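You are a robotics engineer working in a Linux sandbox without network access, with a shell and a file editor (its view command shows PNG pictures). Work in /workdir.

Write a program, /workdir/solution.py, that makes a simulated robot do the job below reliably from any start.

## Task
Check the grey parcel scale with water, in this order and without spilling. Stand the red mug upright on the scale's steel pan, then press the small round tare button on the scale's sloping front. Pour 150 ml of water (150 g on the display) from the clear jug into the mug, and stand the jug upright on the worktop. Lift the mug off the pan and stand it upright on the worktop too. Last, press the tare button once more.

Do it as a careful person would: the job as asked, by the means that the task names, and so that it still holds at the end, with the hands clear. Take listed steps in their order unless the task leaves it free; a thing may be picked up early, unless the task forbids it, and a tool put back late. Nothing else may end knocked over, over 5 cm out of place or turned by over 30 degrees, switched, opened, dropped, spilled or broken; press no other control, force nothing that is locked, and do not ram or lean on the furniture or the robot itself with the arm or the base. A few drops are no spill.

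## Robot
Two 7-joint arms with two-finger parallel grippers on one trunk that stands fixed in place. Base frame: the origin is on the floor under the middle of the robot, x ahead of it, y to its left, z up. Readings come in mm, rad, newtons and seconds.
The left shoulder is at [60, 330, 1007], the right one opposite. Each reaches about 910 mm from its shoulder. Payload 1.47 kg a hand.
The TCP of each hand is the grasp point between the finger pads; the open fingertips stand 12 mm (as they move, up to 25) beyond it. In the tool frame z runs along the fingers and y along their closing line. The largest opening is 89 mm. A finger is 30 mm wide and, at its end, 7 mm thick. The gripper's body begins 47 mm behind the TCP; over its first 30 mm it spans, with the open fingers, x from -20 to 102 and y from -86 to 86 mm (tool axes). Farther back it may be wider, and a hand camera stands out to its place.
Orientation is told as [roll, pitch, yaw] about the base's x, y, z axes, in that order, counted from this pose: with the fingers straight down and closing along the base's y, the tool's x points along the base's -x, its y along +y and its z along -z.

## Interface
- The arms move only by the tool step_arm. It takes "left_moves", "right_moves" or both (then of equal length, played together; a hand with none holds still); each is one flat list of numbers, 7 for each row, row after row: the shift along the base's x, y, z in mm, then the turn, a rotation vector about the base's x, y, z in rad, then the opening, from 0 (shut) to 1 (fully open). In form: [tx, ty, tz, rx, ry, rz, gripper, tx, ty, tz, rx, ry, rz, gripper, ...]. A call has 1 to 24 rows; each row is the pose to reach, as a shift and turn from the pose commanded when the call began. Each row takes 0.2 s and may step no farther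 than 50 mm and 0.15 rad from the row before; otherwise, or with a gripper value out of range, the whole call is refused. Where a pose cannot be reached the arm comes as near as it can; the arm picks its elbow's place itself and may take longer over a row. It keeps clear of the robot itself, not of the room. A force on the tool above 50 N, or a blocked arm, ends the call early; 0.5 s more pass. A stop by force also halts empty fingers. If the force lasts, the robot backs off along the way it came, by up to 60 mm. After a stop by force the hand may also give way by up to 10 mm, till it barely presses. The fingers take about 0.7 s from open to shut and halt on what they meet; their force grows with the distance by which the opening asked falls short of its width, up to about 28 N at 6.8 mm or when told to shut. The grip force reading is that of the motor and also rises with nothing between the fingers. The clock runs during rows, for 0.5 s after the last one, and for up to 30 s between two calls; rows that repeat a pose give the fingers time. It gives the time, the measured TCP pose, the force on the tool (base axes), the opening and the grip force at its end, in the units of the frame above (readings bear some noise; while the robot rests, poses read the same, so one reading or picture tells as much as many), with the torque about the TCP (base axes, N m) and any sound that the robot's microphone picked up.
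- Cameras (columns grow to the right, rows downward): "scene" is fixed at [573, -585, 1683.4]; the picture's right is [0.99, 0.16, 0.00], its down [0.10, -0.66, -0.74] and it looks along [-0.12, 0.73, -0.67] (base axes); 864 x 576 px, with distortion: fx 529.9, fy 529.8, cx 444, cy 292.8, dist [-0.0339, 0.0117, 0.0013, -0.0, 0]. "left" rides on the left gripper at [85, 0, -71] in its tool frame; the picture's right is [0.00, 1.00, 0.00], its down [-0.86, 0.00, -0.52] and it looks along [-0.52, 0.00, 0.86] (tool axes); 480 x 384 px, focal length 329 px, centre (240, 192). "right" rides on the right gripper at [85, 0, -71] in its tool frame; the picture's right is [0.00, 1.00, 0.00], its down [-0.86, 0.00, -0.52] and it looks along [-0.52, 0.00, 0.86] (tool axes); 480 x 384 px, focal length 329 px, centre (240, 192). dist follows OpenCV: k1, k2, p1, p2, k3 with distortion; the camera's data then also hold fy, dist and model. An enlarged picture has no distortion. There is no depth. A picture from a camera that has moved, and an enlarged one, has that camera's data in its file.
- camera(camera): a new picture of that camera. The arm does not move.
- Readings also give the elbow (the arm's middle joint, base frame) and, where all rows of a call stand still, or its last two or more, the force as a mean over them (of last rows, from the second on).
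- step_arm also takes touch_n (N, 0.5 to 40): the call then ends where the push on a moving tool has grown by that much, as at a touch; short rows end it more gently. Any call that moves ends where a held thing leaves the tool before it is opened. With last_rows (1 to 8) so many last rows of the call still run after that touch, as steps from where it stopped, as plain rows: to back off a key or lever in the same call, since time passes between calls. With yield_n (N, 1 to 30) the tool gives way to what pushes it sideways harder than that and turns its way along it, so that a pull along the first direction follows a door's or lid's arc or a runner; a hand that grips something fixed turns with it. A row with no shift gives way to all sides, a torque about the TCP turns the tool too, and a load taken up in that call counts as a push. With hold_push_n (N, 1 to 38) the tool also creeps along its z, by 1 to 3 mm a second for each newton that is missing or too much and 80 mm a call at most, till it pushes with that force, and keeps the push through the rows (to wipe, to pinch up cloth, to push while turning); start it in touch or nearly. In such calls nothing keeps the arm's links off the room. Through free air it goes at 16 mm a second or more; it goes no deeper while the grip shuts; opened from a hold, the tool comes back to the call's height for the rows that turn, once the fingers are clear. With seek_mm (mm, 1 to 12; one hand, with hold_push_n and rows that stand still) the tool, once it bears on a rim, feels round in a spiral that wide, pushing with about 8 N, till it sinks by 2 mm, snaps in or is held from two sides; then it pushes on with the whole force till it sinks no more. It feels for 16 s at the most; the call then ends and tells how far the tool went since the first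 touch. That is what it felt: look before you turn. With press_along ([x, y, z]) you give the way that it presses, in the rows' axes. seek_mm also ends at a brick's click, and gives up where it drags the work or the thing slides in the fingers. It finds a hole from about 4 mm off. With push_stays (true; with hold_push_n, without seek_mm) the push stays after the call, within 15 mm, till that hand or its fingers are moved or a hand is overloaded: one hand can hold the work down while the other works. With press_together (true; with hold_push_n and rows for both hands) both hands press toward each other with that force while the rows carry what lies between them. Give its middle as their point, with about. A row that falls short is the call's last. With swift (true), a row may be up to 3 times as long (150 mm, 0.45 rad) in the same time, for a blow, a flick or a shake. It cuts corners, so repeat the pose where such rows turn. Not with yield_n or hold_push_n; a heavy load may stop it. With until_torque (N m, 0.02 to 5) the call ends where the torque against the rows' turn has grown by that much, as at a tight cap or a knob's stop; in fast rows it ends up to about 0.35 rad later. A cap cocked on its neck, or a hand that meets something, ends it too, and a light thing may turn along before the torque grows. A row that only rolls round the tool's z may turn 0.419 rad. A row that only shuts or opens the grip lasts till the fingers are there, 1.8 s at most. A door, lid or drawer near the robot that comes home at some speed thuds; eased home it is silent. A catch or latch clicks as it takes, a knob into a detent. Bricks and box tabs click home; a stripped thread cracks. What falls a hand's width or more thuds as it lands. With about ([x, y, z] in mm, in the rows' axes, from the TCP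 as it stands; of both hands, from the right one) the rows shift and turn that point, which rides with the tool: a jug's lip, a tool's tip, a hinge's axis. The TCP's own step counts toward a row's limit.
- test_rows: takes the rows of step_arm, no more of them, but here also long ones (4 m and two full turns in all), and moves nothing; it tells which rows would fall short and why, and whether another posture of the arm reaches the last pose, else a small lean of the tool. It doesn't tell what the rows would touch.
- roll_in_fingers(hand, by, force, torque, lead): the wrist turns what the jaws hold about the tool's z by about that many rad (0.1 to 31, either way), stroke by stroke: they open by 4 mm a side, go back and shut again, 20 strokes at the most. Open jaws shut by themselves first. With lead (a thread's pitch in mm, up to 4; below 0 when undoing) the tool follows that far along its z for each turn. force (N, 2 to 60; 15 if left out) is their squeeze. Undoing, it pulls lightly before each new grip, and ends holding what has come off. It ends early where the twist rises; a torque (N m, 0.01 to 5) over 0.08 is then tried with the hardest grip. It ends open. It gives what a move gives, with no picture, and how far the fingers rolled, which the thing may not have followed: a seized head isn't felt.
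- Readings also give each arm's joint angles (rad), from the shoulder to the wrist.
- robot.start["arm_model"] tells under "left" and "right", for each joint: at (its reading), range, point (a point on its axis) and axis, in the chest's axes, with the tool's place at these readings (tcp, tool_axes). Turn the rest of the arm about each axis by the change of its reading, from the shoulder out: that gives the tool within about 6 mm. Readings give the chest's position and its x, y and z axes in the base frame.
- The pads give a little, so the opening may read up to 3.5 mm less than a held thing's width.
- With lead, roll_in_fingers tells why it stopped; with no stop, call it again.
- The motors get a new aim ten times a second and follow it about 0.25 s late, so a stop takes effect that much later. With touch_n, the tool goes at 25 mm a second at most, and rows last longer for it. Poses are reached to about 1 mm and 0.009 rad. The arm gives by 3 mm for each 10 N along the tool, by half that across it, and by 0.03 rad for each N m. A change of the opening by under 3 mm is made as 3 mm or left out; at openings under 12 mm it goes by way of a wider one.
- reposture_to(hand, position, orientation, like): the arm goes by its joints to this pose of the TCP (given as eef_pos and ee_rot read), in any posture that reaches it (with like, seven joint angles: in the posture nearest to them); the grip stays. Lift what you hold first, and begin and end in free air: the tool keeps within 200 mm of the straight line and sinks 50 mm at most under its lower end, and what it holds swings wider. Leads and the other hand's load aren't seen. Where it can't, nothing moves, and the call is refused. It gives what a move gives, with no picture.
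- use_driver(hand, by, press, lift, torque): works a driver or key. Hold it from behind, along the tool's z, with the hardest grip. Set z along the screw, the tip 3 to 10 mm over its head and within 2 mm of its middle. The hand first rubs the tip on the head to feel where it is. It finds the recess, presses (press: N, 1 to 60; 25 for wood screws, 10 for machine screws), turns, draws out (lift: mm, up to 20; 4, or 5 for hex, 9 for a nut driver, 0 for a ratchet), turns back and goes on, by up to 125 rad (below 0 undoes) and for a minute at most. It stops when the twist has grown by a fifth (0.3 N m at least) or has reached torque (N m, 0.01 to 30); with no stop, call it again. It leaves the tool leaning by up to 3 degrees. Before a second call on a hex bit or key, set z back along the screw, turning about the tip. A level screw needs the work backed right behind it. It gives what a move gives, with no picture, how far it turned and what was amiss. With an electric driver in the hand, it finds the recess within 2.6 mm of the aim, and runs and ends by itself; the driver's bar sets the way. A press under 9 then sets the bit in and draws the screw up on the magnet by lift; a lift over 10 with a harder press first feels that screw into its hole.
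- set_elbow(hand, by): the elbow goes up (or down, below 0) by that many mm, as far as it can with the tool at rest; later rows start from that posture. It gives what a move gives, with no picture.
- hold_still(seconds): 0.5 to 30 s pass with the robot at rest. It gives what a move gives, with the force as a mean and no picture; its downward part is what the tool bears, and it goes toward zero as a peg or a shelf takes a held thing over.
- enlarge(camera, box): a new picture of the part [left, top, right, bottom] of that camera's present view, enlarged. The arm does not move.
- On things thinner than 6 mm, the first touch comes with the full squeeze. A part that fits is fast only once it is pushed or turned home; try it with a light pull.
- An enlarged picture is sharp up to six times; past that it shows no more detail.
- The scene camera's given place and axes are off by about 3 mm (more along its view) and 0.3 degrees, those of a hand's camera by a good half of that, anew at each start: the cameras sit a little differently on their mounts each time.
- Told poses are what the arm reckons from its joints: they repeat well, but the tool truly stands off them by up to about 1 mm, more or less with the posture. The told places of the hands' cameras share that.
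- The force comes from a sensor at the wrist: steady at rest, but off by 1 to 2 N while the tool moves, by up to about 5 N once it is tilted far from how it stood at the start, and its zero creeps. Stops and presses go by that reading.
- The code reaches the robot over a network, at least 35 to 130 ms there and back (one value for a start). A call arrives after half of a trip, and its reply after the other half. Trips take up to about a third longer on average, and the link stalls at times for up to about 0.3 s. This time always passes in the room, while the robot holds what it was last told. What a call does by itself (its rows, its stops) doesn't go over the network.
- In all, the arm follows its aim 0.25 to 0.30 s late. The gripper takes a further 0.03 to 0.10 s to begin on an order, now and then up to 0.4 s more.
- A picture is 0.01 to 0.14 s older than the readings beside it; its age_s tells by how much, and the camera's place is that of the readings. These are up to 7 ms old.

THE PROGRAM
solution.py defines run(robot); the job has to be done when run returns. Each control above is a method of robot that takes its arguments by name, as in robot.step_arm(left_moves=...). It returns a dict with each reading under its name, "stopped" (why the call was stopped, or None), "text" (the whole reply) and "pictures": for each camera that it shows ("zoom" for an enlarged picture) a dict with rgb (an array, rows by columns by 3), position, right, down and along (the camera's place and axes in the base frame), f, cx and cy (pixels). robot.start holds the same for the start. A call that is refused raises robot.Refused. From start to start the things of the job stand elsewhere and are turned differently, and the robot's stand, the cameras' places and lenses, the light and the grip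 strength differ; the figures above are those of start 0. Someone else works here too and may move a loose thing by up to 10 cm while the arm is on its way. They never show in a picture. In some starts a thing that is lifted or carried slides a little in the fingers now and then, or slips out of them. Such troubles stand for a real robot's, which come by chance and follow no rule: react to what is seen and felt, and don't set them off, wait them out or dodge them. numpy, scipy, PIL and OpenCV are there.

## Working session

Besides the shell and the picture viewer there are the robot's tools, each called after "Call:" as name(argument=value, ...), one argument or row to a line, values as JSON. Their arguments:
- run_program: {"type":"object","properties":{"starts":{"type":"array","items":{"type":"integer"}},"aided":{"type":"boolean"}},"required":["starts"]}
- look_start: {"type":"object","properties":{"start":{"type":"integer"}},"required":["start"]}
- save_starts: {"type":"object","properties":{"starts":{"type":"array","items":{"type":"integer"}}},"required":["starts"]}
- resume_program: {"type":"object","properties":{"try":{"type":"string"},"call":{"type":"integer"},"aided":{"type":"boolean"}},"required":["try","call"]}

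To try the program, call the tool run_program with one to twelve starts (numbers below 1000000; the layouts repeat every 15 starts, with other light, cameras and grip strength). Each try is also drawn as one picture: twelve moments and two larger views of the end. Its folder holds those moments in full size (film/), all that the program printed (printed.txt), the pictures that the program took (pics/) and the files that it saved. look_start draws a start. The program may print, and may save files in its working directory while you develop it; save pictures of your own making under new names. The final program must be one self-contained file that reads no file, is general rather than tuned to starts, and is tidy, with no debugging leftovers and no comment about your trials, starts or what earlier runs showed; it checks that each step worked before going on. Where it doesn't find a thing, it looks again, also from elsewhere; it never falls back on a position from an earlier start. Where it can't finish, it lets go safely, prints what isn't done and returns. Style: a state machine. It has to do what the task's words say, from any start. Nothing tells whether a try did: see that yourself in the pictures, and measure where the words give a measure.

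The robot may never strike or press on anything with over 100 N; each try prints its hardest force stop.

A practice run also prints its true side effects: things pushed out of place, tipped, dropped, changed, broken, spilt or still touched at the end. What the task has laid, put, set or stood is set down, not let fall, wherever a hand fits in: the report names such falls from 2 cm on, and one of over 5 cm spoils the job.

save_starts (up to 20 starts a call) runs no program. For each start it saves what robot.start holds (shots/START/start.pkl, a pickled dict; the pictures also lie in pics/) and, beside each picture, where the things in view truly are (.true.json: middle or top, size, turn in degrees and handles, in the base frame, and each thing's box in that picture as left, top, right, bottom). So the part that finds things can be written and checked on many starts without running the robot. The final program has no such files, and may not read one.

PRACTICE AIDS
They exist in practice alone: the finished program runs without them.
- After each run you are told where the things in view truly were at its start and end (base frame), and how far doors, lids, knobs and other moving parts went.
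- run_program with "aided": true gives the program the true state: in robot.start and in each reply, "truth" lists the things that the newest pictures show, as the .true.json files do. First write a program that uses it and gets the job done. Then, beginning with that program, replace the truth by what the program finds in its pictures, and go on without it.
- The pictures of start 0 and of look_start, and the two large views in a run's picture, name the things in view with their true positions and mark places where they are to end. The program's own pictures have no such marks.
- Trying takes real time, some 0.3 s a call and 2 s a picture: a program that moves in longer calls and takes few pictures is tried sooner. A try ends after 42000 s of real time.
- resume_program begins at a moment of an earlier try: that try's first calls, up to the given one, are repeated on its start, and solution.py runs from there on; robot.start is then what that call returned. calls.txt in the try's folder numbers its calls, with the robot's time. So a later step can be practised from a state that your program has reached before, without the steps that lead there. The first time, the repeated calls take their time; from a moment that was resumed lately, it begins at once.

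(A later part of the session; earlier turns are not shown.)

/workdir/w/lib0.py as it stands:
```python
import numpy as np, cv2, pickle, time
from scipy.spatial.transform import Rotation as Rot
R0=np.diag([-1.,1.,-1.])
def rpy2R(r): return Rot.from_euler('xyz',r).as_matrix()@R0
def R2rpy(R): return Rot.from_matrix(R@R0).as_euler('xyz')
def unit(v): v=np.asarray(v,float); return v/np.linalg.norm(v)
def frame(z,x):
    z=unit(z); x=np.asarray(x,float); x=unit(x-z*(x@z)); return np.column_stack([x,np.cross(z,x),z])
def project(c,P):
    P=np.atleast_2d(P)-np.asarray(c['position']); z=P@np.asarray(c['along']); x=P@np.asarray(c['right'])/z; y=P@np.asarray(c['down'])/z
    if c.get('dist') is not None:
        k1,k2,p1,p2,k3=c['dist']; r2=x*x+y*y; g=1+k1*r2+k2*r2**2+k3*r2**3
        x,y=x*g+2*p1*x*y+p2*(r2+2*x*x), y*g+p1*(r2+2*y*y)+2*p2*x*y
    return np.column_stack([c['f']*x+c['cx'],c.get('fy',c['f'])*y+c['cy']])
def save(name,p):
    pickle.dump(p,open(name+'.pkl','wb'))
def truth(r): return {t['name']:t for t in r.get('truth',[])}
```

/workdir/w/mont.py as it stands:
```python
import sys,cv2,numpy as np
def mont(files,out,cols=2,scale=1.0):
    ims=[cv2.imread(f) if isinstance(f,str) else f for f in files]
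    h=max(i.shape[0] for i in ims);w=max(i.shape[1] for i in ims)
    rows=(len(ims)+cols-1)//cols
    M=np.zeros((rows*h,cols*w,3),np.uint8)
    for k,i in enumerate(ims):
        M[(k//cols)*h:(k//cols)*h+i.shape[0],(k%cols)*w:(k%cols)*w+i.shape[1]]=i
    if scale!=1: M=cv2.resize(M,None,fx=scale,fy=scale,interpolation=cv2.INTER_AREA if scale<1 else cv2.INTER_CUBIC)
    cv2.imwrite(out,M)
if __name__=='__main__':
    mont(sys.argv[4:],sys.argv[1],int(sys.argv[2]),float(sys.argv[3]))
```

Call:
run_program(
  starts=[1,2,9],
  aided=true,
)

```text
start 1: the program ran to its end; ended at 0 s after 2 calls; force stops 0; side effects: none; picture: runs/002_start1/film.png
truly, at the start (base frame, mm): mug middle [619.0, 4.0, 957.0], turned 57.0 degrees; parcel scale pan top [699.0, 341.0, 1015.0], turned -45.0 degrees; parcel scale tare button middle [625.0, 183.0, 974.0], slid to -0.0 (shut 0.0, open 2.0); water jug middle [442.0, 13.0, 1015.0], turned 41.0 degrees
truly, at the end (base frame, mm): mug middle [619.0, 4.0, 957.0], turned 57.0 degrees; parcel scale pan top [699.0, 341.0, 1015.0], turned -45.0 degrees; parcel scale tare button middle [625.0, 183.0, 974.0], slid to -0.0 (shut 0.0, open 2.0); water jug middle [442.0, 13.0, 1015.0], turned 41.0 degrees
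truly, parts that move: parcel scale tare button slides from 0 (shut) to 2 (open) mm: -0 at the start, -0 to -0 on the way, -0 at the end
[{'name': 'mug', 'centre': [619.0, 4.0, 957.0], 'size': [116.0, 78.0, 95.0], 'yaw': 57.0, 'tilt': 0, 'foot_top_z': [910.0, 1005.0], 'handles': [[649.0, 48.0, 965.0]]}, {'name': 'parcel scale pan', 'top': [699.0, 341.0, 1015.0], 'size': [296.0, 220.0], 'yaw': -45.0}, {'name': 'parcel scale tare button', 'centre': [625.0, 183.0, 974.0], 'handles': [[625.0, 182.0, 976.0]], 'moves': 'slides', 'axis': [0.36, 0.36, -0.86], 'now': -0.0, 'shut_open': [0.0, 2.0]}, {'name': 'water jug', 'centre': [442.0, 13.0, 1015.0], 'size': [175.0, 119.0, 210.0], 'yaw': 41.0, 'tilt': 0, 'foot_top_z': [910.0, 1120.0], 'handles': [[503.0, 65.0, 1044.0]]}]
water jug {'position': array([ 524.8, -572.7, 1764.7]), 'right': array([0.9898, 0.1427, 0.    ]), 'down': array([ 0.1042, -0.7227, -0.6832]), 'along': array([-0.0975,  0.6762, -0.7302]), 'f': 1960.1, 'cx': 430.1, 'cy': 124.2, 'age_s': 0.097, 'rgb': (576, 864, 3)}
3.47 times; it has an f, cx and cy of its own
['stopped', 'text', '3.47 times; it has an f, cx and cy of its own', 'truth', 'pictures']
mug {'position': array([ 524.8, -572.7, 1764.7]), 'right': array([0.9898, 0.1427, 0.    ]), 'down': array([ 0.1042, -0.7227, -0.6832]), 'along': array([-0.0975,  0.6762, -0.7302]), 'f': 3569.4, 'cx': -210.3, 'cy': -241.3, 'age_s': 0.044, 'rgb': (576, 864, 3)}
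6.31 times; it has an f, cx and cy of its own
['stopped', 'text', '6.31 times; it has an f, cx and cy of its own', 'truth', 'pictures']

start 2: the program ran to its end; ended at 0 s after 2 calls; force stops 0; side effects: none; picture: runs/002_start2/film.png
truly, at the start (base frame, mm): mug middle [667.0, -90.0, 957.0], turned -95.0 degrees; parcel scale pan top [750.0, 290.0, 1015.0], turned -45.0 degrees; parcel scale tare button middle [676.0, 132.0, 974.0], slid to -0.0 (shut 0.0, open 2.0); water jug middle [484.0, 95.0, 1015.0], turned -162.0 degrees; short worktop top [750.0, 85.0, 910.0], turned 45.0 degrees
truly, at the end (base frame, mm): mug middle [667.0, -90.0, 957.0], turned -95.0 degrees; parcel scale pan top [750.0, 290.0, 1015.0], turned -45.0 degrees; parcel scale tare button middle [676.0, 132.0, 974.0], slid to -0.0 (shut 0.0, open 2.0); water jug middle [484.0, 95.0, 1015.0], turned -162.0 degrees; short worktop top [750.0, 85.0, 910.0], turned 45.0 degrees
truly, parts that move: parcel scale tare button slides from 0 (shut) to 2 (open) mm: -0 at the start, -0 to -0 on the way, -0 at the end
[{'name': 'mug', 'centre': [667.0, -90.0, 957.0], 'size': [116.0, 78.0, 95.0], 'yaw': -95.0, 'tilt': 0, 'foot_top_z': [910.0, 1005.0], 'handles': [[663.0, -143.0, 965.0]]}, {'name': 'parcel scale pan', 'top': [750.0, 290.0, 1015.0], 'size': [296.0, 220.0], 'yaw': -45.0}, {'name': 'parcel scale tare button', 'centre': [676.0, 132.0, 974.0], 'handles': [[676.0, 131.0, 976.0]], 'moves': 'slides', 'axis': [0.36, 0.36, -0.86], 'now': -0.0, 'shut_open': [0.0, 2.0]}, {'name': 'water jug', 'centre': [484.0, 95.0, 1015.0], 'size': [175.0, 119.0, 210.0], 'yaw': -162.0, 'tilt': 0, 'foot_top_z': [910.0, 1120.0], 'handles': [[408.0, 70.0, 1044.0]]}, {'name':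 'short worktop', 'top': [750.0, 85.0, 910.0], 'size': [560.0, 480.0], 'yaw': 45.0}]
water jug {'position': array([1314. , -598.4, 1945.1]), 'right': array([0.6929, 0.7211, 0.    ]), 'down': array([ 0.4975, -0.4781, -0.7238]), 'along': array([-0.5219,  0.5015, -0.69  ]), 'f': 2928.2, 'cx': 589.3, 'cy': 437.2, 'age_s': 0.07, 'rgb': (576, 864, 3)}
3.83 times; it has an f, cx and cy of its own
['stopped', 'text', '3.83 times; it has an f, cx and cy of its own', 'truth', 'pictures']
mug {'position': array([1314. , -598.4, 1945.1]), 'right': array([0.6929, 0.7211, 0.    ]), 'down': array([ 0.4975, -0.4781, -0.7238]), 'along': array([-0.5219,  0.5015, -0.69  ]), 'f': 4625.4, 'cx': 731.9, 'cy': -255.5, 'age_s': 0.09, 'rgb': (576, 864, 3)}
6.05 times; it has an f, cx and cy of its own
['stopped', 'text', '6.05 times; it has an f, cx and cy of its own', 'truth', 'pictures']

start 9: the program ran to its end; ended at 0 s after 2 calls; force stops 0; side effects: none; picture: runs/002_start9/film.png
truly, at the start (base frame, mm): mug middle [335.0, -79.0, 957.0], turned -153.0 degrees; parcel scale pan top [685.0, 91.0, 1015.0], turned -90.0 degrees; parcel scale tare button middle [521.0, 31.0, 974.0], slid to -0.0 (shut 0.0, open 2.0); water jug middle [314.0, 101.0, 1015.0], turned 22.0 degrees; short worktop top [540.0, -120.0, 910.0], turned 0.0 degrees
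truly, at the end (base frame, mm): mug middle [335.0, -79.0, 957.0], turned -153.0 degrees; parcel scale pan top [685.0, 91.0, 1015.0], turned -90.0 degrees; parcel scale tare button middle [521.0, 31.0, 974.0], slid to -0.0 (shut 0.0, open 2.0); water jug middle [314.0, 101.0, 1015.0], turned 22.0 degrees; short worktop top [540.0, -120.0, 910.0], turned 0.0 degrees
truly, parts that move: parcel scale tare button slides from 0 (shut) to 2 (open) mm: -0 at the start, -0 to -0 on the way, -0 at the end
[{'name': 'mug', 'centre': [335.0, -79.0, 957.0], 'size': [116.0, 78.0, 95.0], 'yaw': -153.0, 'tilt': 0, 'foot_top_z': [910.0, 1005.0], 'handles': [[287.0, -103.0, 965.0]]}, {'name': 'parcel scale pan', 'top': [685.0, 91.0, 1015.0], 'size': [296.0, 220.0], 'yaw': -90.0}, {'name': 'parcel scale tare button', 'centre': [521.0, 31.0, 974.0], 'handles': [[521.0, 31.0, 976.0]], 'moves': 'slides', 'axis': [0.51, 0.0, -0.86], 'now': -0.0, 'shut_open': [0.0, 2.0]}, {'name': 'water jug', 'centre': [314.0, 101.0, 1015.0], 'size': [175.0, 119.0, 210.0], 'yaw': 22.0, 'tilt': 0, 'foot_top_z': [910.0, 1120.0], 'handles': [[389.0, 131.0, 1044.0]]}, {'name': 'short worktop', 'top': [540.0, -120.0, 910.0], 'size': [560.0, 480.0], 'yaw': 0.0}]
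water jug {'position': array([ 718. , -802. , 2139.7]), 'right': array([0.9482, 0.3178, 0.    ]), 'down': array([ 0.2519, -0.7518, -0.6094]), 'along': array([-0.1937,  0.5778, -0.7928]), 'f': 3071.0, 'cx': 631.3, 'cy': 486.5, 'age_s': 0.023, 'rgb': (576, 864, 3)}
4.02 times; it has an f, cx and cy of its own
['stopped', 'text', '4.02 times; it has an f, cx and cy of its own', 'truth', 'pictures']
mug {'position': array([ 718. , -802. , 2139.7]), 'right': array([0.9482, 0.3178, 0.    ]), 'down': array([ 0.2519, -0.7518, -0.6094]), 'along': array([-0.1937,  0.5778, -0.7928]), 'f': 5175.0, 'cx': 916.4, 'cy': -1.2, 'age_s': 0.013, 'rgb': (576, 864, 3)}
6.77 times; it has an f, cx and cy of its own
['stopped', 'text', '6.77 times; it has an f, cx and cy of its own', 'truth', 'pictures']
```

```bash
cd /workdir; ls -R runs/002_start1; python3 - <<'E'
import cv2,glob,sys
sys.path.insert(0,'w')
from mont import mont
f=[]
for s in (1,2,9):
    g=sorted(glob.glob(f'runs/002_start{s}/pics/*zoom*.png')); f.append(g)
ims=[cv2.imread(g[0])[:,144:720] for g in f]+[cv2.imread(g[1])[:,144:720] for g in f]
mont(ims,'w/a.png',3)
E
```

```text
runs/002_start1:
calls.txt
film
film.png
mug.pkl
pics
printed.txt
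solution.py
water_jug.pkl

runs/002_start1/film:
00_0s.png
01_0s.png
02_0s.png
03_0s.png
04_0s.png
05_0s.png
06_0s.png
07_0s.png
08_0s.png
09_0s.png
10_0s.png
11_0s.png

runs/002_start1/pics:
000_left.json
000_left.png
000_right.json
000_right.png
000_scene.json
000_scene.png
001_zoom.json
001_zoom.png
002_zoom.json
002_zoom.png
```

View /workdir/w/a.png

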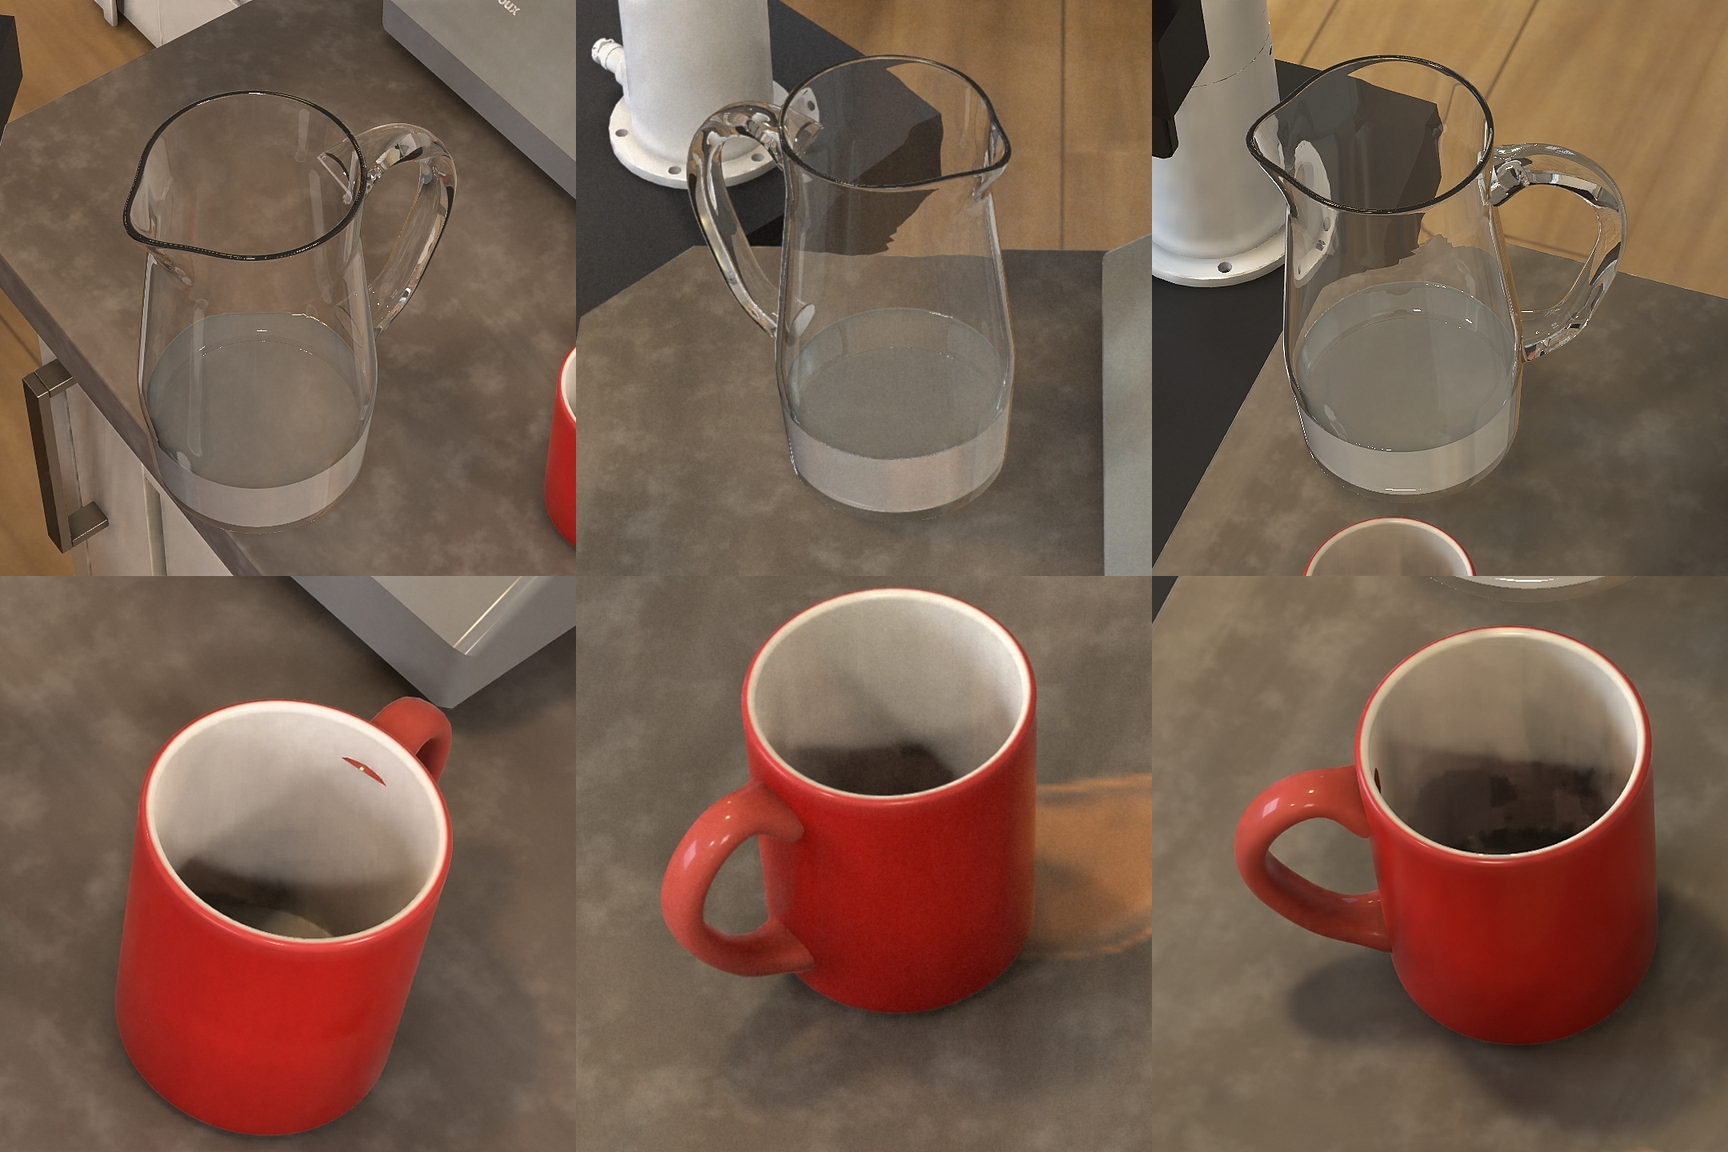

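```bash
cd /workdir; cat > w/lib1.py <<'E'
def rodr(a,t):
    K=np.array([[0,-a[2],a[1]],[a[2],0,-a[0]],[-a[1],a[0],0]])
    t=np.asarray(t)[...,None,None]
    return np.eye(3)+np.sin(t)*K+(1-np.cos(t))*(K@K)
class Kin:
    def __init__(s,start,hand):
        m=start['arm_model'][hand]; A=np.array(start['chest axes']).T; o=np.array(start['chest position'])
        s.at=np.array(m['at']); s.lo,s.hi=np.array(m['range']).T
        s.pt=np.array(m['point'])@A.T+o; s.ax=np.array(m['axis'])@A.T; s.ax/=np.linalg.norm(s.ax,axis=1)[:,None]
        s.tcp=A@np.array(m['tcp'])+o; s.R=A@np.array(m['tool_axes']).T
    def fk(s,q):
        q=np.atleast_2d(q); n=len(q); R=np.tile(np.eye(3),(n,1,1)); t=np.zeros((n,3)); P=[];Ax=[]
        for i in range(7):
            p=R@s.pt[i]+t; P.append(p); Ax.append(R@s.ax[i])
            R=R@rodr(s.ax[i],q[:,i]-s.at[i]); t=p-R@s.pt[i]
        return R@s.tcp+t,R@s.R,np.stack(P,1),np.stack(Ax,1)
    def ik(s,p,R,q,it=40,margin=0.03):
        q=np.array(np.atleast_2d(q),float)
        for k in range(it):
            pp,RR,P,A=s.fk(q)
            e=np.concatenate([(p-pp)/300,Rot.from_matrix(R@RR.transpose(0,2,1)).as_rotvec()],1)
            J=np.concatenate([np.cross(A,pp[:,None]-P)/300,A],2).transpose(0,2,1)
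            d=(J.transpose(0,2,1)@np.linalg.solve(J@J.transpose(0,2,1)+2e-3*np.eye(6),e[...,None]))[...,0]
            d*=np.minimum(1,0.5/np.maximum(np.abs(d).max(1),1e-9))[:,None]
            q=np.clip(q+d,s.lo+margin,s.hi-margin)
        return q,np.linalg.norm(e,axis=1)*300
class Bot:
    def __init__(s,robot):
        s.r=robot; s.last=robot.start; s.g={'left':1.,'right':1.}
        for h in s.g:
            if s.last[h+'_gripper_width']<85: s.g[h]=0. if s.last[h+'_finger_force']>10 else s.last[h+'_gripper_width']/89
        s.kin={h:Kin(robot.start,h) for h in ('left','right')} if 'arm_model' in robot.start else None
    def pose(s,h): return np.array(s.last[h+'_eef_pos']),rpy2R(s.last[h+'_ee_rot'])
    def q(s,h): return np.array(s.last[h+'_joint angles'])
    def rows(s,h,P,R,g,mm=40,rad=0.12):
        p0,Rs=s.pose(h); d=np.array(P)-p0; w=Rot.from_matrix(R@Rs.T).as_rotvec()
        n=int(max(1,np.ceil(np.linalg.norm(d)/mm),np.ceil(np.linalg.norm(w)/rad)))
        return [[*(d*k/n),*(w*k/n),g] for k in range(1,n+1)]
    def move(s,h,P=None,R=None,g=None,mm=40,rad=0.12,**kw):
        p0,Rs=s.pose(h); P=p0 if P is None else P; R=Rs if R is None else R
        if g is not None: s.g[h]=g
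        while True:
            rows=s.rows(h,P,R,s.g[h],mm,rad)
            s.last=s.r.step_arm(**{h+'_moves':[float(x) for r in rows[:24] for x in r]},**kw)
            if s.last['stopped']: print('STOP',s.last['stopped']); break
            if len(rows)<=24: break
        p,Rn=s.pose(h); e=np.linalg.norm(p-P); a=Rot.from_matrix(R@Rn.T).magnitude()
        if e>3 or a>0.03: print('short',h,round(e,1),round(a,3),s.last['text'][-300:])
        return s.last
    def grip(s,h,g):
        s.g[h]=g; s.last=s.r.step_arm(**{h+'_moves':[0,0,0,0,0,0,g]}); return s.last
    def repost(s,h,P,R,like=None):
        kw={} if like is None else dict(like=[float(x) for x in like])
        s.last=s.r.reposture_to(hand=h,position=[float(x) for x in P],orientation=[float(x) for x in R2rpy(R)],**kw)
        if s.last['stopped']: print('STOP',s.last['stopped'])
    def show(s,h,tag=''):
        L=s.last; print(tag,h,'t',L['time'],'p',L[h+'_eef_pos'],'r',L[h+'_ee_rot'],'F',L[h+'_contact_force'],'T',L[h+'_wrist_torque'],'w',L[h+'_gripper_width'],L[h+'_finger_force'],'q',L[h+'_joint angles'])
CAM_P=np.array([85.,0,-71]); CAM_R=frame([-0.5175,0,0.8557],[0,1,0])
def cam_pose(eye,target,down):
    a=unit(np.array(target,float)-eye); d=np.array(down,float); d=unit(d-a*(a@d))
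    R=np.column_stack([np.cross(d,a),d,a])@CAM_R.T
    return np.array(eye)-R@CAM_P,R
E
cat w/lib0.py w/lib1.py > solution.py; cat >> solution.py <<'E'
def run(robot):
    b=Bot(robot); T=truth(robot.start)
    j=T['water jug']; a=np.radians(j['yaw']); h=np.array([np.cos(a),np.sin(a),0]); C=np.array(j['centre'])
    print(CAM_R)
    b.move('left',[250,400,1350])
    # side view
    side=np.array([-h[1],h[0],0]); side*=-np.sign(side[1])
    eye=C+side*330+[0,0,110]
    P,R=cam_pose(eye,C+[0,0,30],[0,0,1])
    b.move('right',P+[0,0,100],R); b.move('right',P,R); b.show('right')
    print(b.kin['right'].fk(b.q('right'))[0])
    r=robot.camera(camera='right'); print(r['text']); print(list(r.keys()))
    r=robot.enlarge(camera='right',box=[100,60,380,340]); print(r['text'])
    # display
    pan=np.array(T['parcel scale pan']['top']); ya=np.radians(T['parcel scale pan']['yaw']); back=np.array([-np.sin(ya),np.cos(ya),0])
    D=pan+back*140+[0,0,270]
    eye=np.array([420,-200,1350.])
    P,R=cam_pose(eye,D,[0,0,1]); b.move('right',P,R); b.show('right')
    robot.camera(camera='right'); robot.enlarge(camera='right',box=[190,152,290,232])
    # top view
    eye=C+[-30,0,400]; P,R=cam_pose(eye,C,[1,0,0]); b.move('left',P,R); b.show('left')
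    robot.camera(camera='left'); robot.enlarge(camera='left',box=[120,96,360,288])
    print(b.last['text']); print(b.last['pictures'].keys() if 'pictures' in b.last else None)
E
```

```text
(no output)
```

Call:
run_program(
  starts=[2],
  aided=true,
)

```text
start 2: the program ran to its end; ended at 12 s after 11 calls; force stops 0; side effects: none; picture: runs/003_start2/film.png
truly, at the start (base frame, mm): mug middle [667.0, -90.0, 957.0], turned -95.0 degrees; parcel scale pan top [750.0, 290.0, 1015.0], turned -45.0 degrees; parcel scale tare button middle [676.0, 132.0, 974.0], slid to -0.0 (shut 0.0, open 2.0); water jug middle [484.0, 95.0, 1015.0], turned -162.0 degrees; short worktop top [750.0, 85.0, 910.0], turned 45.0 degrees
truly, at the end (base frame, mm): mug middle [667.0, -90.0, 957.0], turned -95.0 degrees; parcel scale pan top [750.0, 290.0, 1015.0], turned -45.0 degrees; parcel scale tare button middle [676.0, 132.0, 974.0], slid to -0.0 (shut 0.0, open 2.0); water jug middle [484.0, 95.0, 1015.0], turned -162.0 degrees; short worktop top [750.0, 85.0, 910.0], turned 45.0 degrees
truly, parts that move: parcel scale tare button slides from 0 (shut) to 2 (open) mm: -0 at the start, -0 to -0 on the way, -0 at the end
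row 12 (row 12: joint 7 at its end (1 is at the shoulder); short by 4.0 mm and 0.052 rad)
right joints allow a turn about the tool's z of: [6.283, 0.0]
chest position: [-0.2, 0.1, 1006.9]
chest axes: [[1.0, 0.0, 0.0], [0.0, 1.0, 0.0], [0.0, 0.0, 1.0]]
short right 113.6 0.622 d out of reach, approached as far as the arm can: row 1 (row 1: joint 7 at its end (1 is at the shoulder); short by 18.0 mm and 0.105 rad)
right joints allow a turn about the tool's z of: [6.109, 0.0]
chest position: [-0.2, 0.1, 1006.9]
chest axes: [[1.0, 0.0, 0.0], [0.0, 1.0, 0.0], [0.0, 0.0, 1.0]]
 right t 7.8 p [497.0, -112.6, 1234.7] r [0.201, -0.553, 1.203] F [0.4, -0.1, 0.5] T [-0.02, 0.05, 0.03] w 88.8 0.1 q [2.997, -1.503, -0.216, 1.367, -1.578, 2.351, -3.065]
[[ 496.69885216 -112.48423104 1234.38818014]]
taken
['stopped', 'text', 'taken', 'truth', 'pictures']
1.37 times; it has an f, cx and cy of its own
 right t 9.8 p [482.9, -113.5, 1376.7] r [0.003, -0.937, 0.937] F [0.4, -0.1, 0.3] T [-0.02, 0.05, 0.06] w 88.8 0.1 q [2.738, -1.312, -0.323, 1.545, -1.606, 1.915, -2.834]
short left 219.9 0.263 r_force: 0.1
right_joint angles: [2.738, -1.312, -0.323, 1.543, -1.606, 1.915, -2.834]
right_elbow: [314.8, -421.1, 1130.0]
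left joints allow a turn about the tool's z of: [0.524, -5.76]
chest position: [-0.2, 0.1, 1006.9]
chest axes: [[1.0, -0.0001, 0.0], [0.0001, 1.0, -0.0001], [0.0, 0.0001, 1.0]]
 left t 12.1 p [359.8, 265.1, 1333.2] r [0.0, 0.206, 0.0] F [-0.1, 0.4, -0.5] T [-0.04, 0.01, 0.02] w 88.8 0.1 q [2.845, -0.38, -1.866, 0.394, -0.473, 2.709, -2.585]
time: 12.1
left_eef_pos: [359.8, 265.1, 1333.2]
left_ee_rot: [0.0, 0.206, 0.0]
left_contact_force: [-0.1, 0.4, -0.5]
left_wrist_torque: [-0.04, 0.01, 0.02]
left_gripper_width: 88.8
left_finger_force: 0.1
left_joint angles: [2.845, -0.38, -1.866, 0.394, -0.473, 2.709, -2.585]
left_elbow: [192.0, 318.0, 1273.1]
left hand out of reach, approached as far as the arm can: row 5 (row 5: the arm is stretched; short by 22.0 mm and 0.035 rad)
right_eef_pos: [482.9, -113.8, 1376.8]
right_ee_rot: [0.003, -0.937, 0.937]
right_contact_force: [0.1, 0.1, 0.1]
right_wrist_torque: [-0.02, 0.01, 0.0]
right_gripper_width: 88.8
right_finger_force: 0.1
right_joint angles: [2.738, -1.312, -0.323, 1.543, -1.606, 1.915, -2.834]
right_elbow: [314.8, -421.1, 1130.0]
left joints allow a turn about the tool's z of: [0.524, -5.76]
chest position: [-0.2, 0.1, 1006.9]
chest axes: [[1.0, -0.0001, 0.0], [0.0001, 1.0, -0.0001], [0.0, 0.0001, 1.0]]
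dict_keys([])
```

View /workdir/runs/003_start2/film.png

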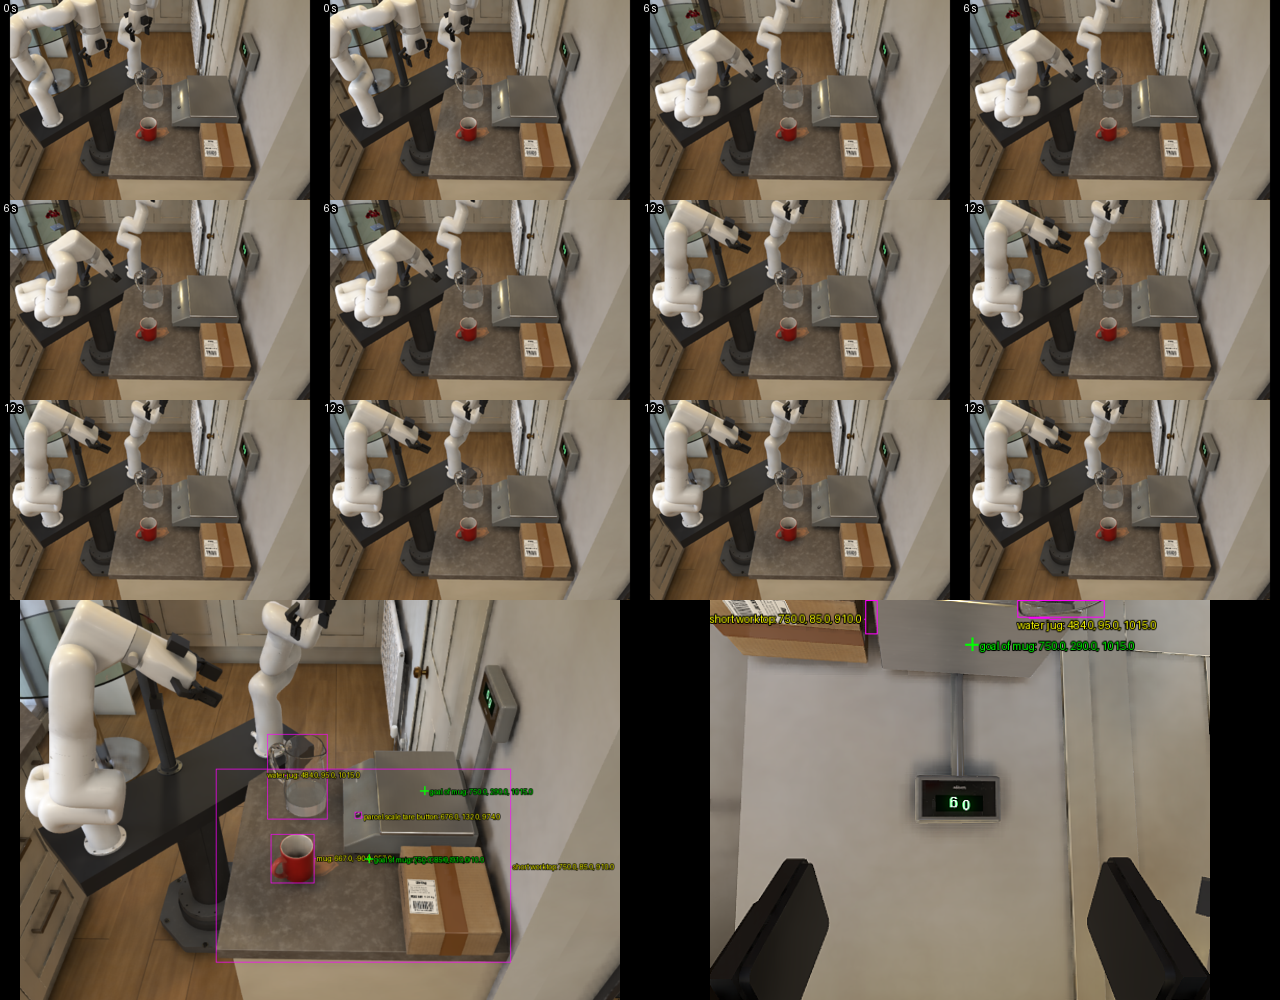

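```bash
cd /workdir; cat runs/003_start2/calls.txt | cut -c1-200; ls runs/003_start2/pics; python3 w/mont.py w/a.png 3 1 runs/003_start2/pics/0{0[1-9],1?}_*.png
```

```text
1 2.2 s step_arm
2 6.1 s step_arm
3 7.8 s step_arm
4 7.9 s camera
5 8.0 s enlarge
6 9.8 s step_arm
7 9.9 s camera
8 10.0 s enlarge
9 12.1 s step_arm
10 12.2 s camera
11 12.3 s enlarge
000_left.json
000_left.png
000_right.json
000_right.png
000_scene.json
000_scene.png
005_right.json
005_right.png
006_zoom.json
006_zoom.png
008_right.json
008_right.png
009_zoom.json
009_zoom.png
012_left.json
012_left.png
013_zoom.json
013_zoom.png
```

View /workdir/w/a.png

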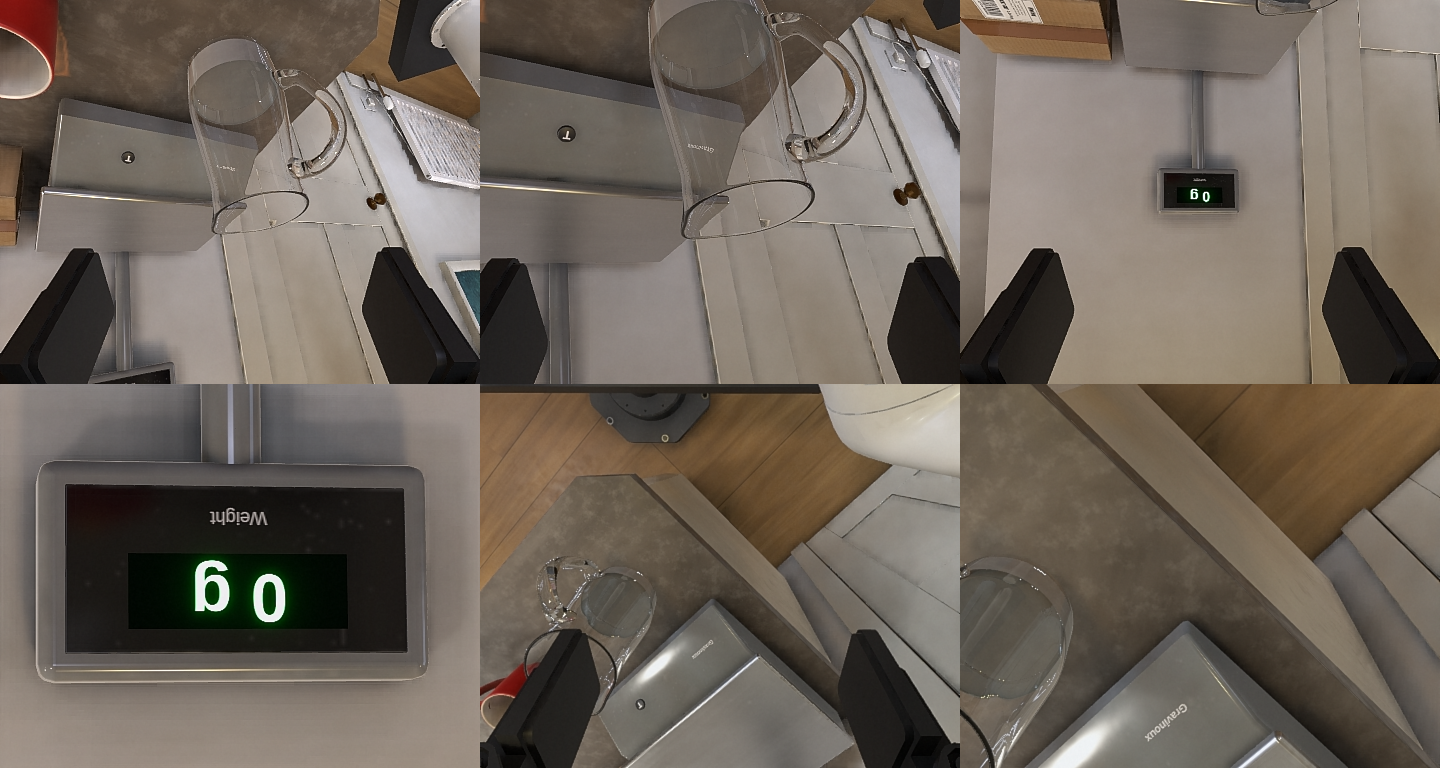

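```bash
cd /workdir; cat > w/tools.py <<'E'
import json,cv2,numpy as np,sys,pickle,glob
sys.path.insert(0,'/workdir/w')
from lib0 import *
from mont import mont
def load(f):
    f=f[:-4] if f.endswith('.png') else f
    c=json.load(open(f+'.json'))
    for k in ('position','right','down','along'): c[k]=np.array(c[k])
    c['rgb']=cv2.imread(f+'.png')[:,:,::-1].copy(); return c
def rect(c,o,u,v,ur,vr,s=2,grid=20):
    U,V=np.meshgrid(np.arange(ur[0],ur[1],1/s),np.arange(vr[1],vr[0],-1/s))
    P=np.array(o)+U[...,None]*np.array(u)+V[...,None]*np.array(v)
    uv=project(c,P.reshape(-1,3)).reshape(*U.shape,2).astype(np.float32)-0.5
    im=cv2.remap(c['rgb'][:,:,::-1].copy(),uv[...,0],uv[...,1],cv2.INTER_CUBIC)
    if grid:
        ov=im.copy()
        for a in range(int(np.ceil(ur[0]/grid))*grid,int(ur[1]),grid):
            x=int(round((a-ur[0])*s)); cv2.line(ov,(x,0),(x,im.shape[0]),(0,255,255),1); cv2.putText(im,str(a),(x+1,10),0,.33,(0,255,255)); cv2.putText(ov,str(a),(x+1,10),0,.33,(0,255,255))
        for a in range(int(np.ceil(vr[0]/grid))*grid,int(vr[1]),grid):
            y=int(round((vr[1]-a)*s)); cv2.line(ov,(0,y),(im.shape[1],y),(0,255,255),1); cv2.putText(im,str(a),(1,y-1),0,.33,(0,255,255)); cv2.putText(ov,str(a),(1,y-1),0,.33,(0,255,255))
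        im=cv2.addWeighted(im,.7,ov,.3,0)
    return im
def true(s):
    T={}
    for c in ['left','right','scene']:
        for t in json.load(open(f'/workdir/shots/{s}/pics/000_{c}.true.json'))['things']: T[t['name']]=t
    return T
def dirv(deg): a=np.radians(deg); return np.array([np.cos(a),np.sin(a),0])
Z=np.array([0,0,1.])
E
python3 - <<'E'
import sys; sys.path.insert(0,'w')
from tools import *
ims=[];tops=[]
for s,f in ((2,'runs/003_start2/pics/005_right'),(9,'runs/002_start9/pics/001_zoom'),(1,'runs/002_start1/pics/001_zoom')):
    j=true(s)['water jug']; h=dirv(j['yaw']); o=np.array(j['centre'])-[0,0,105]
    c=load(f)
    ims.append(rect(c,o,h,Z,(-110,110),(-20,240),2.6))
    tops.append(rect(c,o+[0,0,209],h,np.cross(Z,h),(-110,110),(-70,70),2.6))
mont([np.vstack([a,b]) for a,b in zip(ims,tops)],'w/a.png',3)
E
```

```text
(no output)
```

View /workdir/w/a.png

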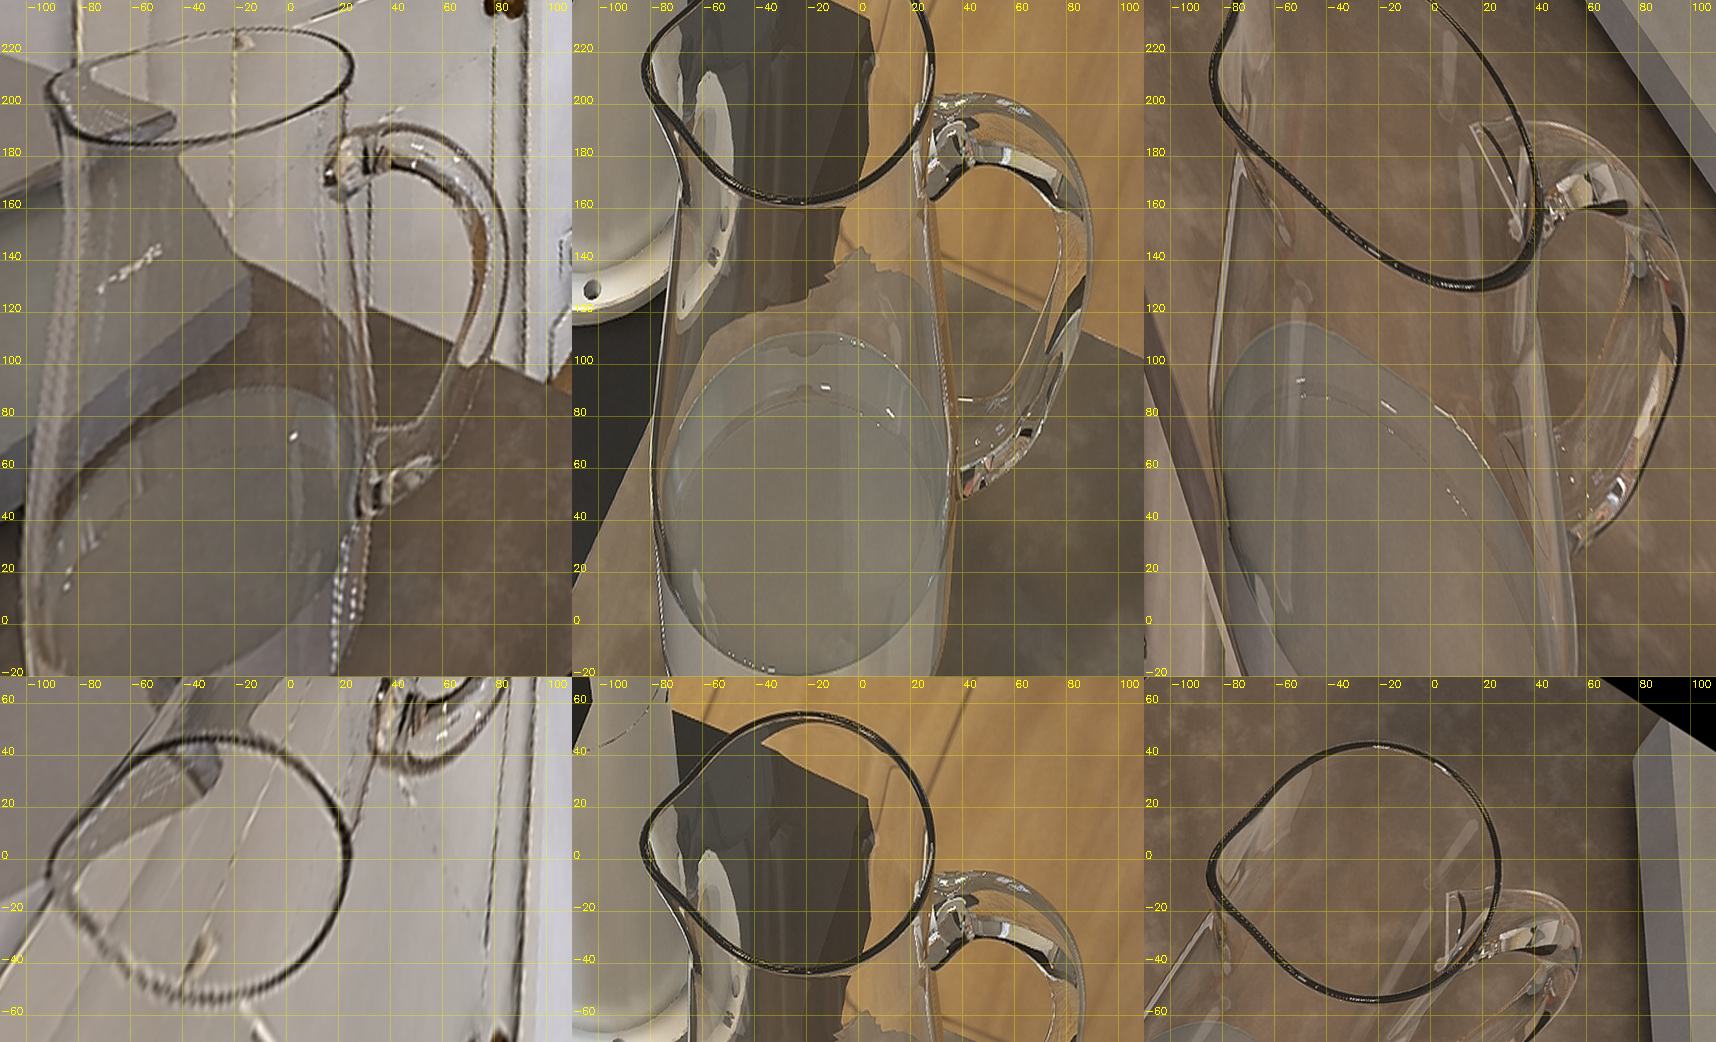

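```bash
cd /workdir; cat >> w/lib1.py <<'E'
Z=np.array([0,0,1.])
def dirv(deg): a=np.radians(deg); return np.array([np.cos(a),np.sin(a),0])
def best_q(k,P,R,q0,n=60):
    rng=np.random.default_rng(0); q=np.vstack([q0,rng.uniform(k.lo*.7,k.hi*.7,(n,7))])
    q,e=k.ik(P,R,q,80); _,_,pts,_=k.fk(q)
    m=np.minimum(q-k.lo,k.hi-q).min(1)
    c=np.where(e<1,0,1e3+e)-np.minimum(m,0.6)*4-np.minimum(pts[:,3,2],1280)/150+0.1*np.abs(q-q0).sum(1)
    i=np.argmin(c); return q[i],c[i],m[i],pts[i,3]
def tshow(robot,name='water jug'):
    t=truth(robot.camera(camera='scene')).get(name); print('   TRUTH',t); return t
E
cat w/lib0.py w/lib1.py > solution.py; cat >> solution.py <<'E'
def run(robot):
    b=Bot(robot); T=truth(robot.start)
    b.move('left',[200,450,1300])
    H='right'
    for name,r,hh,al in (('top',72,178,90),('a45',92,166,45),('a10',103,140,10)):
        j=tshow(robot); h=dirv(j['yaw']); A=np.array(j['centre'])-24*h-[0,0,105]
        G=A+h*r+Z*hh; a=np.radians(al); z=-h*np.cos(a)-Z*np.sin(a)
        opts=[]
        for sg in (1,-1):
            R=frame(z,sg*(h*np.sin(a)-Z*np.cos(a))); opts.append((best_q(b.kin[H],G,R,b.q(H)),R,sg))
        opts.sort(key=lambda o:o[0][1]); (q,c,m,el),R,sg=opts[0]; print(name,sg,q.round(2),c,m,el)
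        pre=G-z*70
        q1,_=b.kin[H].ik(pre+Z*40,R,q)
        b.repost(H,pre+Z*40,R,q1[0]); b.move(H,pre,R,g=.6); b.move(H,G,R,mm=15); b.show(H,'at')
        b.last=robot.hold_still(seconds=0.5); b.show(H,'still')
        b.grip(H,0); b.show(H,'shut'); tshow(robot)
        b.move(H,G+Z*40,R,mm=6); b.last=robot.hold_still(seconds=1); b.show(H,'lifted'); tshow(robot)
        robot.enlarge(camera='scene',box=[250,120,520,340])
        b.last=robot.hold_still(seconds=5); b.show(H,'lifted5'); tshow(robot)
        b.move(H,G,R,mm=5); b.show(H,'down'); b.grip(H,.6); b.move(H,pre,R,mm=15); b.move(H,pre+Z*40,R)
E
```

```text
(no output)
```

Call:
run_program(
  starts=[2],
  aided=true,
)

```text
start 2: the program crashed; ended at 54 s after 37 calls; force stops 0; side effects: jug tipped; spilled 352 ml or g; something was spilt; picture: runs/004_start2/film.png
truly, at the start (base frame, mm): mug middle [667.0, -90.0, 957.0], turned -95.0 degrees; parcel scale pan top [750.0, 290.0, 1015.0], turned -45.0 degrees; parcel scale tare button middle [676.0, 132.0, 974.0], slid to -0.0 (shut 0.0, open 2.0); water jug middle [484.0, 95.0, 1015.0], turned -162.0 degrees; short worktop top [750.0, 85.0, 910.0], turned 45.0 degrees
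truly, at the end (base frame, mm): mug middle [667.0, -90.0, 957.0], turned -95.0 degrees; parcel scale pan top [750.0, 290.0, 1015.0], turned -45.0 degrees; parcel scale tare button middle [676.0, 132.0, 974.0], slid to -0.0 (shut 0.0, open 2.0); water jug middle [266.0, -164.0, 66.0], turned 64.0 degrees; short worktop top [750.0, 85.0, 910.0], turned 45.0 degrees
truly, parts that move: parcel scale tare button slides from 0 (shut) to 2 (open) mm: -0 at the start, -0 to -0 on the way, -0 at the end
 0.541, 1.663, 0.62]
shut right t 37.6 p [299.9, 50.0, 934.4] r [-0.009, -0.782, 3.109] F [0.4, -0.2, 0.1] T [0.01, 0.03, -0.01] w 0.0 22.3 q [0.806, 0.389, -0.094, 1.71, 0.541, 1.663, 0.62]
   TRUTH {'name': 'water jug', 'centre': [266.0, -164.0, 67.0], 'size': [175.0, 119.0, 210.0], 'yaw': 64.0, 'tilt': 76, 'foot_top_z': [-48.0, 181.0], 'handles': [[275.0, -84.0, 38.0]]}
lifted right t 41.4 p [301.4, 50.1, 973.8] r [0.0, -0.787, 3.103] F [0.0, -0.3, 0.0] T [0.03, -0.01, -0.02] w 0.0 21.6 q [0.794, 0.361, -0.089, 1.641, 0.539, 1.756, 0.668]
   TRUTH {'name': 'water jug', 'centre': [266.0, -164.0, 67.0], 'size': [175.0, 119.0, 210.0], 'yaw': 64.0, 'tilt': 76, 'foot_top_z': [-48.0, 181.0], 'handles': [[275.0, -84.0, 38.0]]}
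lifted5 right t 47.2 p [301.4, 50.1, 973.8] r [0.0, -0.787, 3.103] F [0.2, 0.0, 0.1] T [0.0, 0.01, 0.01] w 0.0 21.9 q [0.794, 0.361, -0.089, 1.641, 0.539, 1.756, 0.668]
   TRUTH {'name': 'water jug', 'centre': [266.0, -164.0, 67.0], 'size': [175.0, 119.0, 210.0], 'yaw': 64.0, 'tilt': 76, 'foot_top_z': [-48.0, 181.0], 'handles': [[275.0, -84.0, 38.0]]}
down right t 49.5 p [301.0, 49.3, 933.7] r [0.012, -0.784, 3.103] F [0.1, -0.3, 0.3] T [0.02, -0.02, -0.02] w 0.0 22.3 q [0.798, 0.401, -0.082, 1.693, 0.527, 1.676, 0.628]
   TRUTH {'name': 'water jug', 'centre': [266.0, -164.0, 66.0], 'size': [175.0, 119.0, 210.0], 'yaw': 64.0, 'tilt': 76, 'foot_top_z': [-48.0, 181.0], 'handles': [[275.0, -84.0, 38.0]]}
a10 1 [ 0.99  2.03 -0.12  0.34 -0.01  1.54 -0.1 ] 1345.7075088905258 0.029999999999999805 [ 196.75592881 -133.19043234  830.43270052]
Traceback (most recent call last):
  File "solution.py", line 103, in run
    b.repost(H,pre+Z*40,R,q1[0]); b.move(H,pre,R,g=.6); b.move(H,G,R,mm=15); b.show(H,'at')
    ~~~~~~~~^^^^^^^^^^^^^^^^^^^^
  File "solution.py", line 71, in repost
    s.last=s.r.reposture_to(hand=h,position=[float(x) for x in P],orientation=[float(x) for x in R2rpy(R)],**kw)
           ~~~~~~~~~~~~~~~~^^^^^^^^^^^^^^^^^^^^^^^^^^^^^^^^^^^^^^^^^^^^^^^^^^^^^^^^^^^^^^^^^^^^^^^^^^^^^^^^^^^^^
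Refused: it found no way there; nothing moved
```

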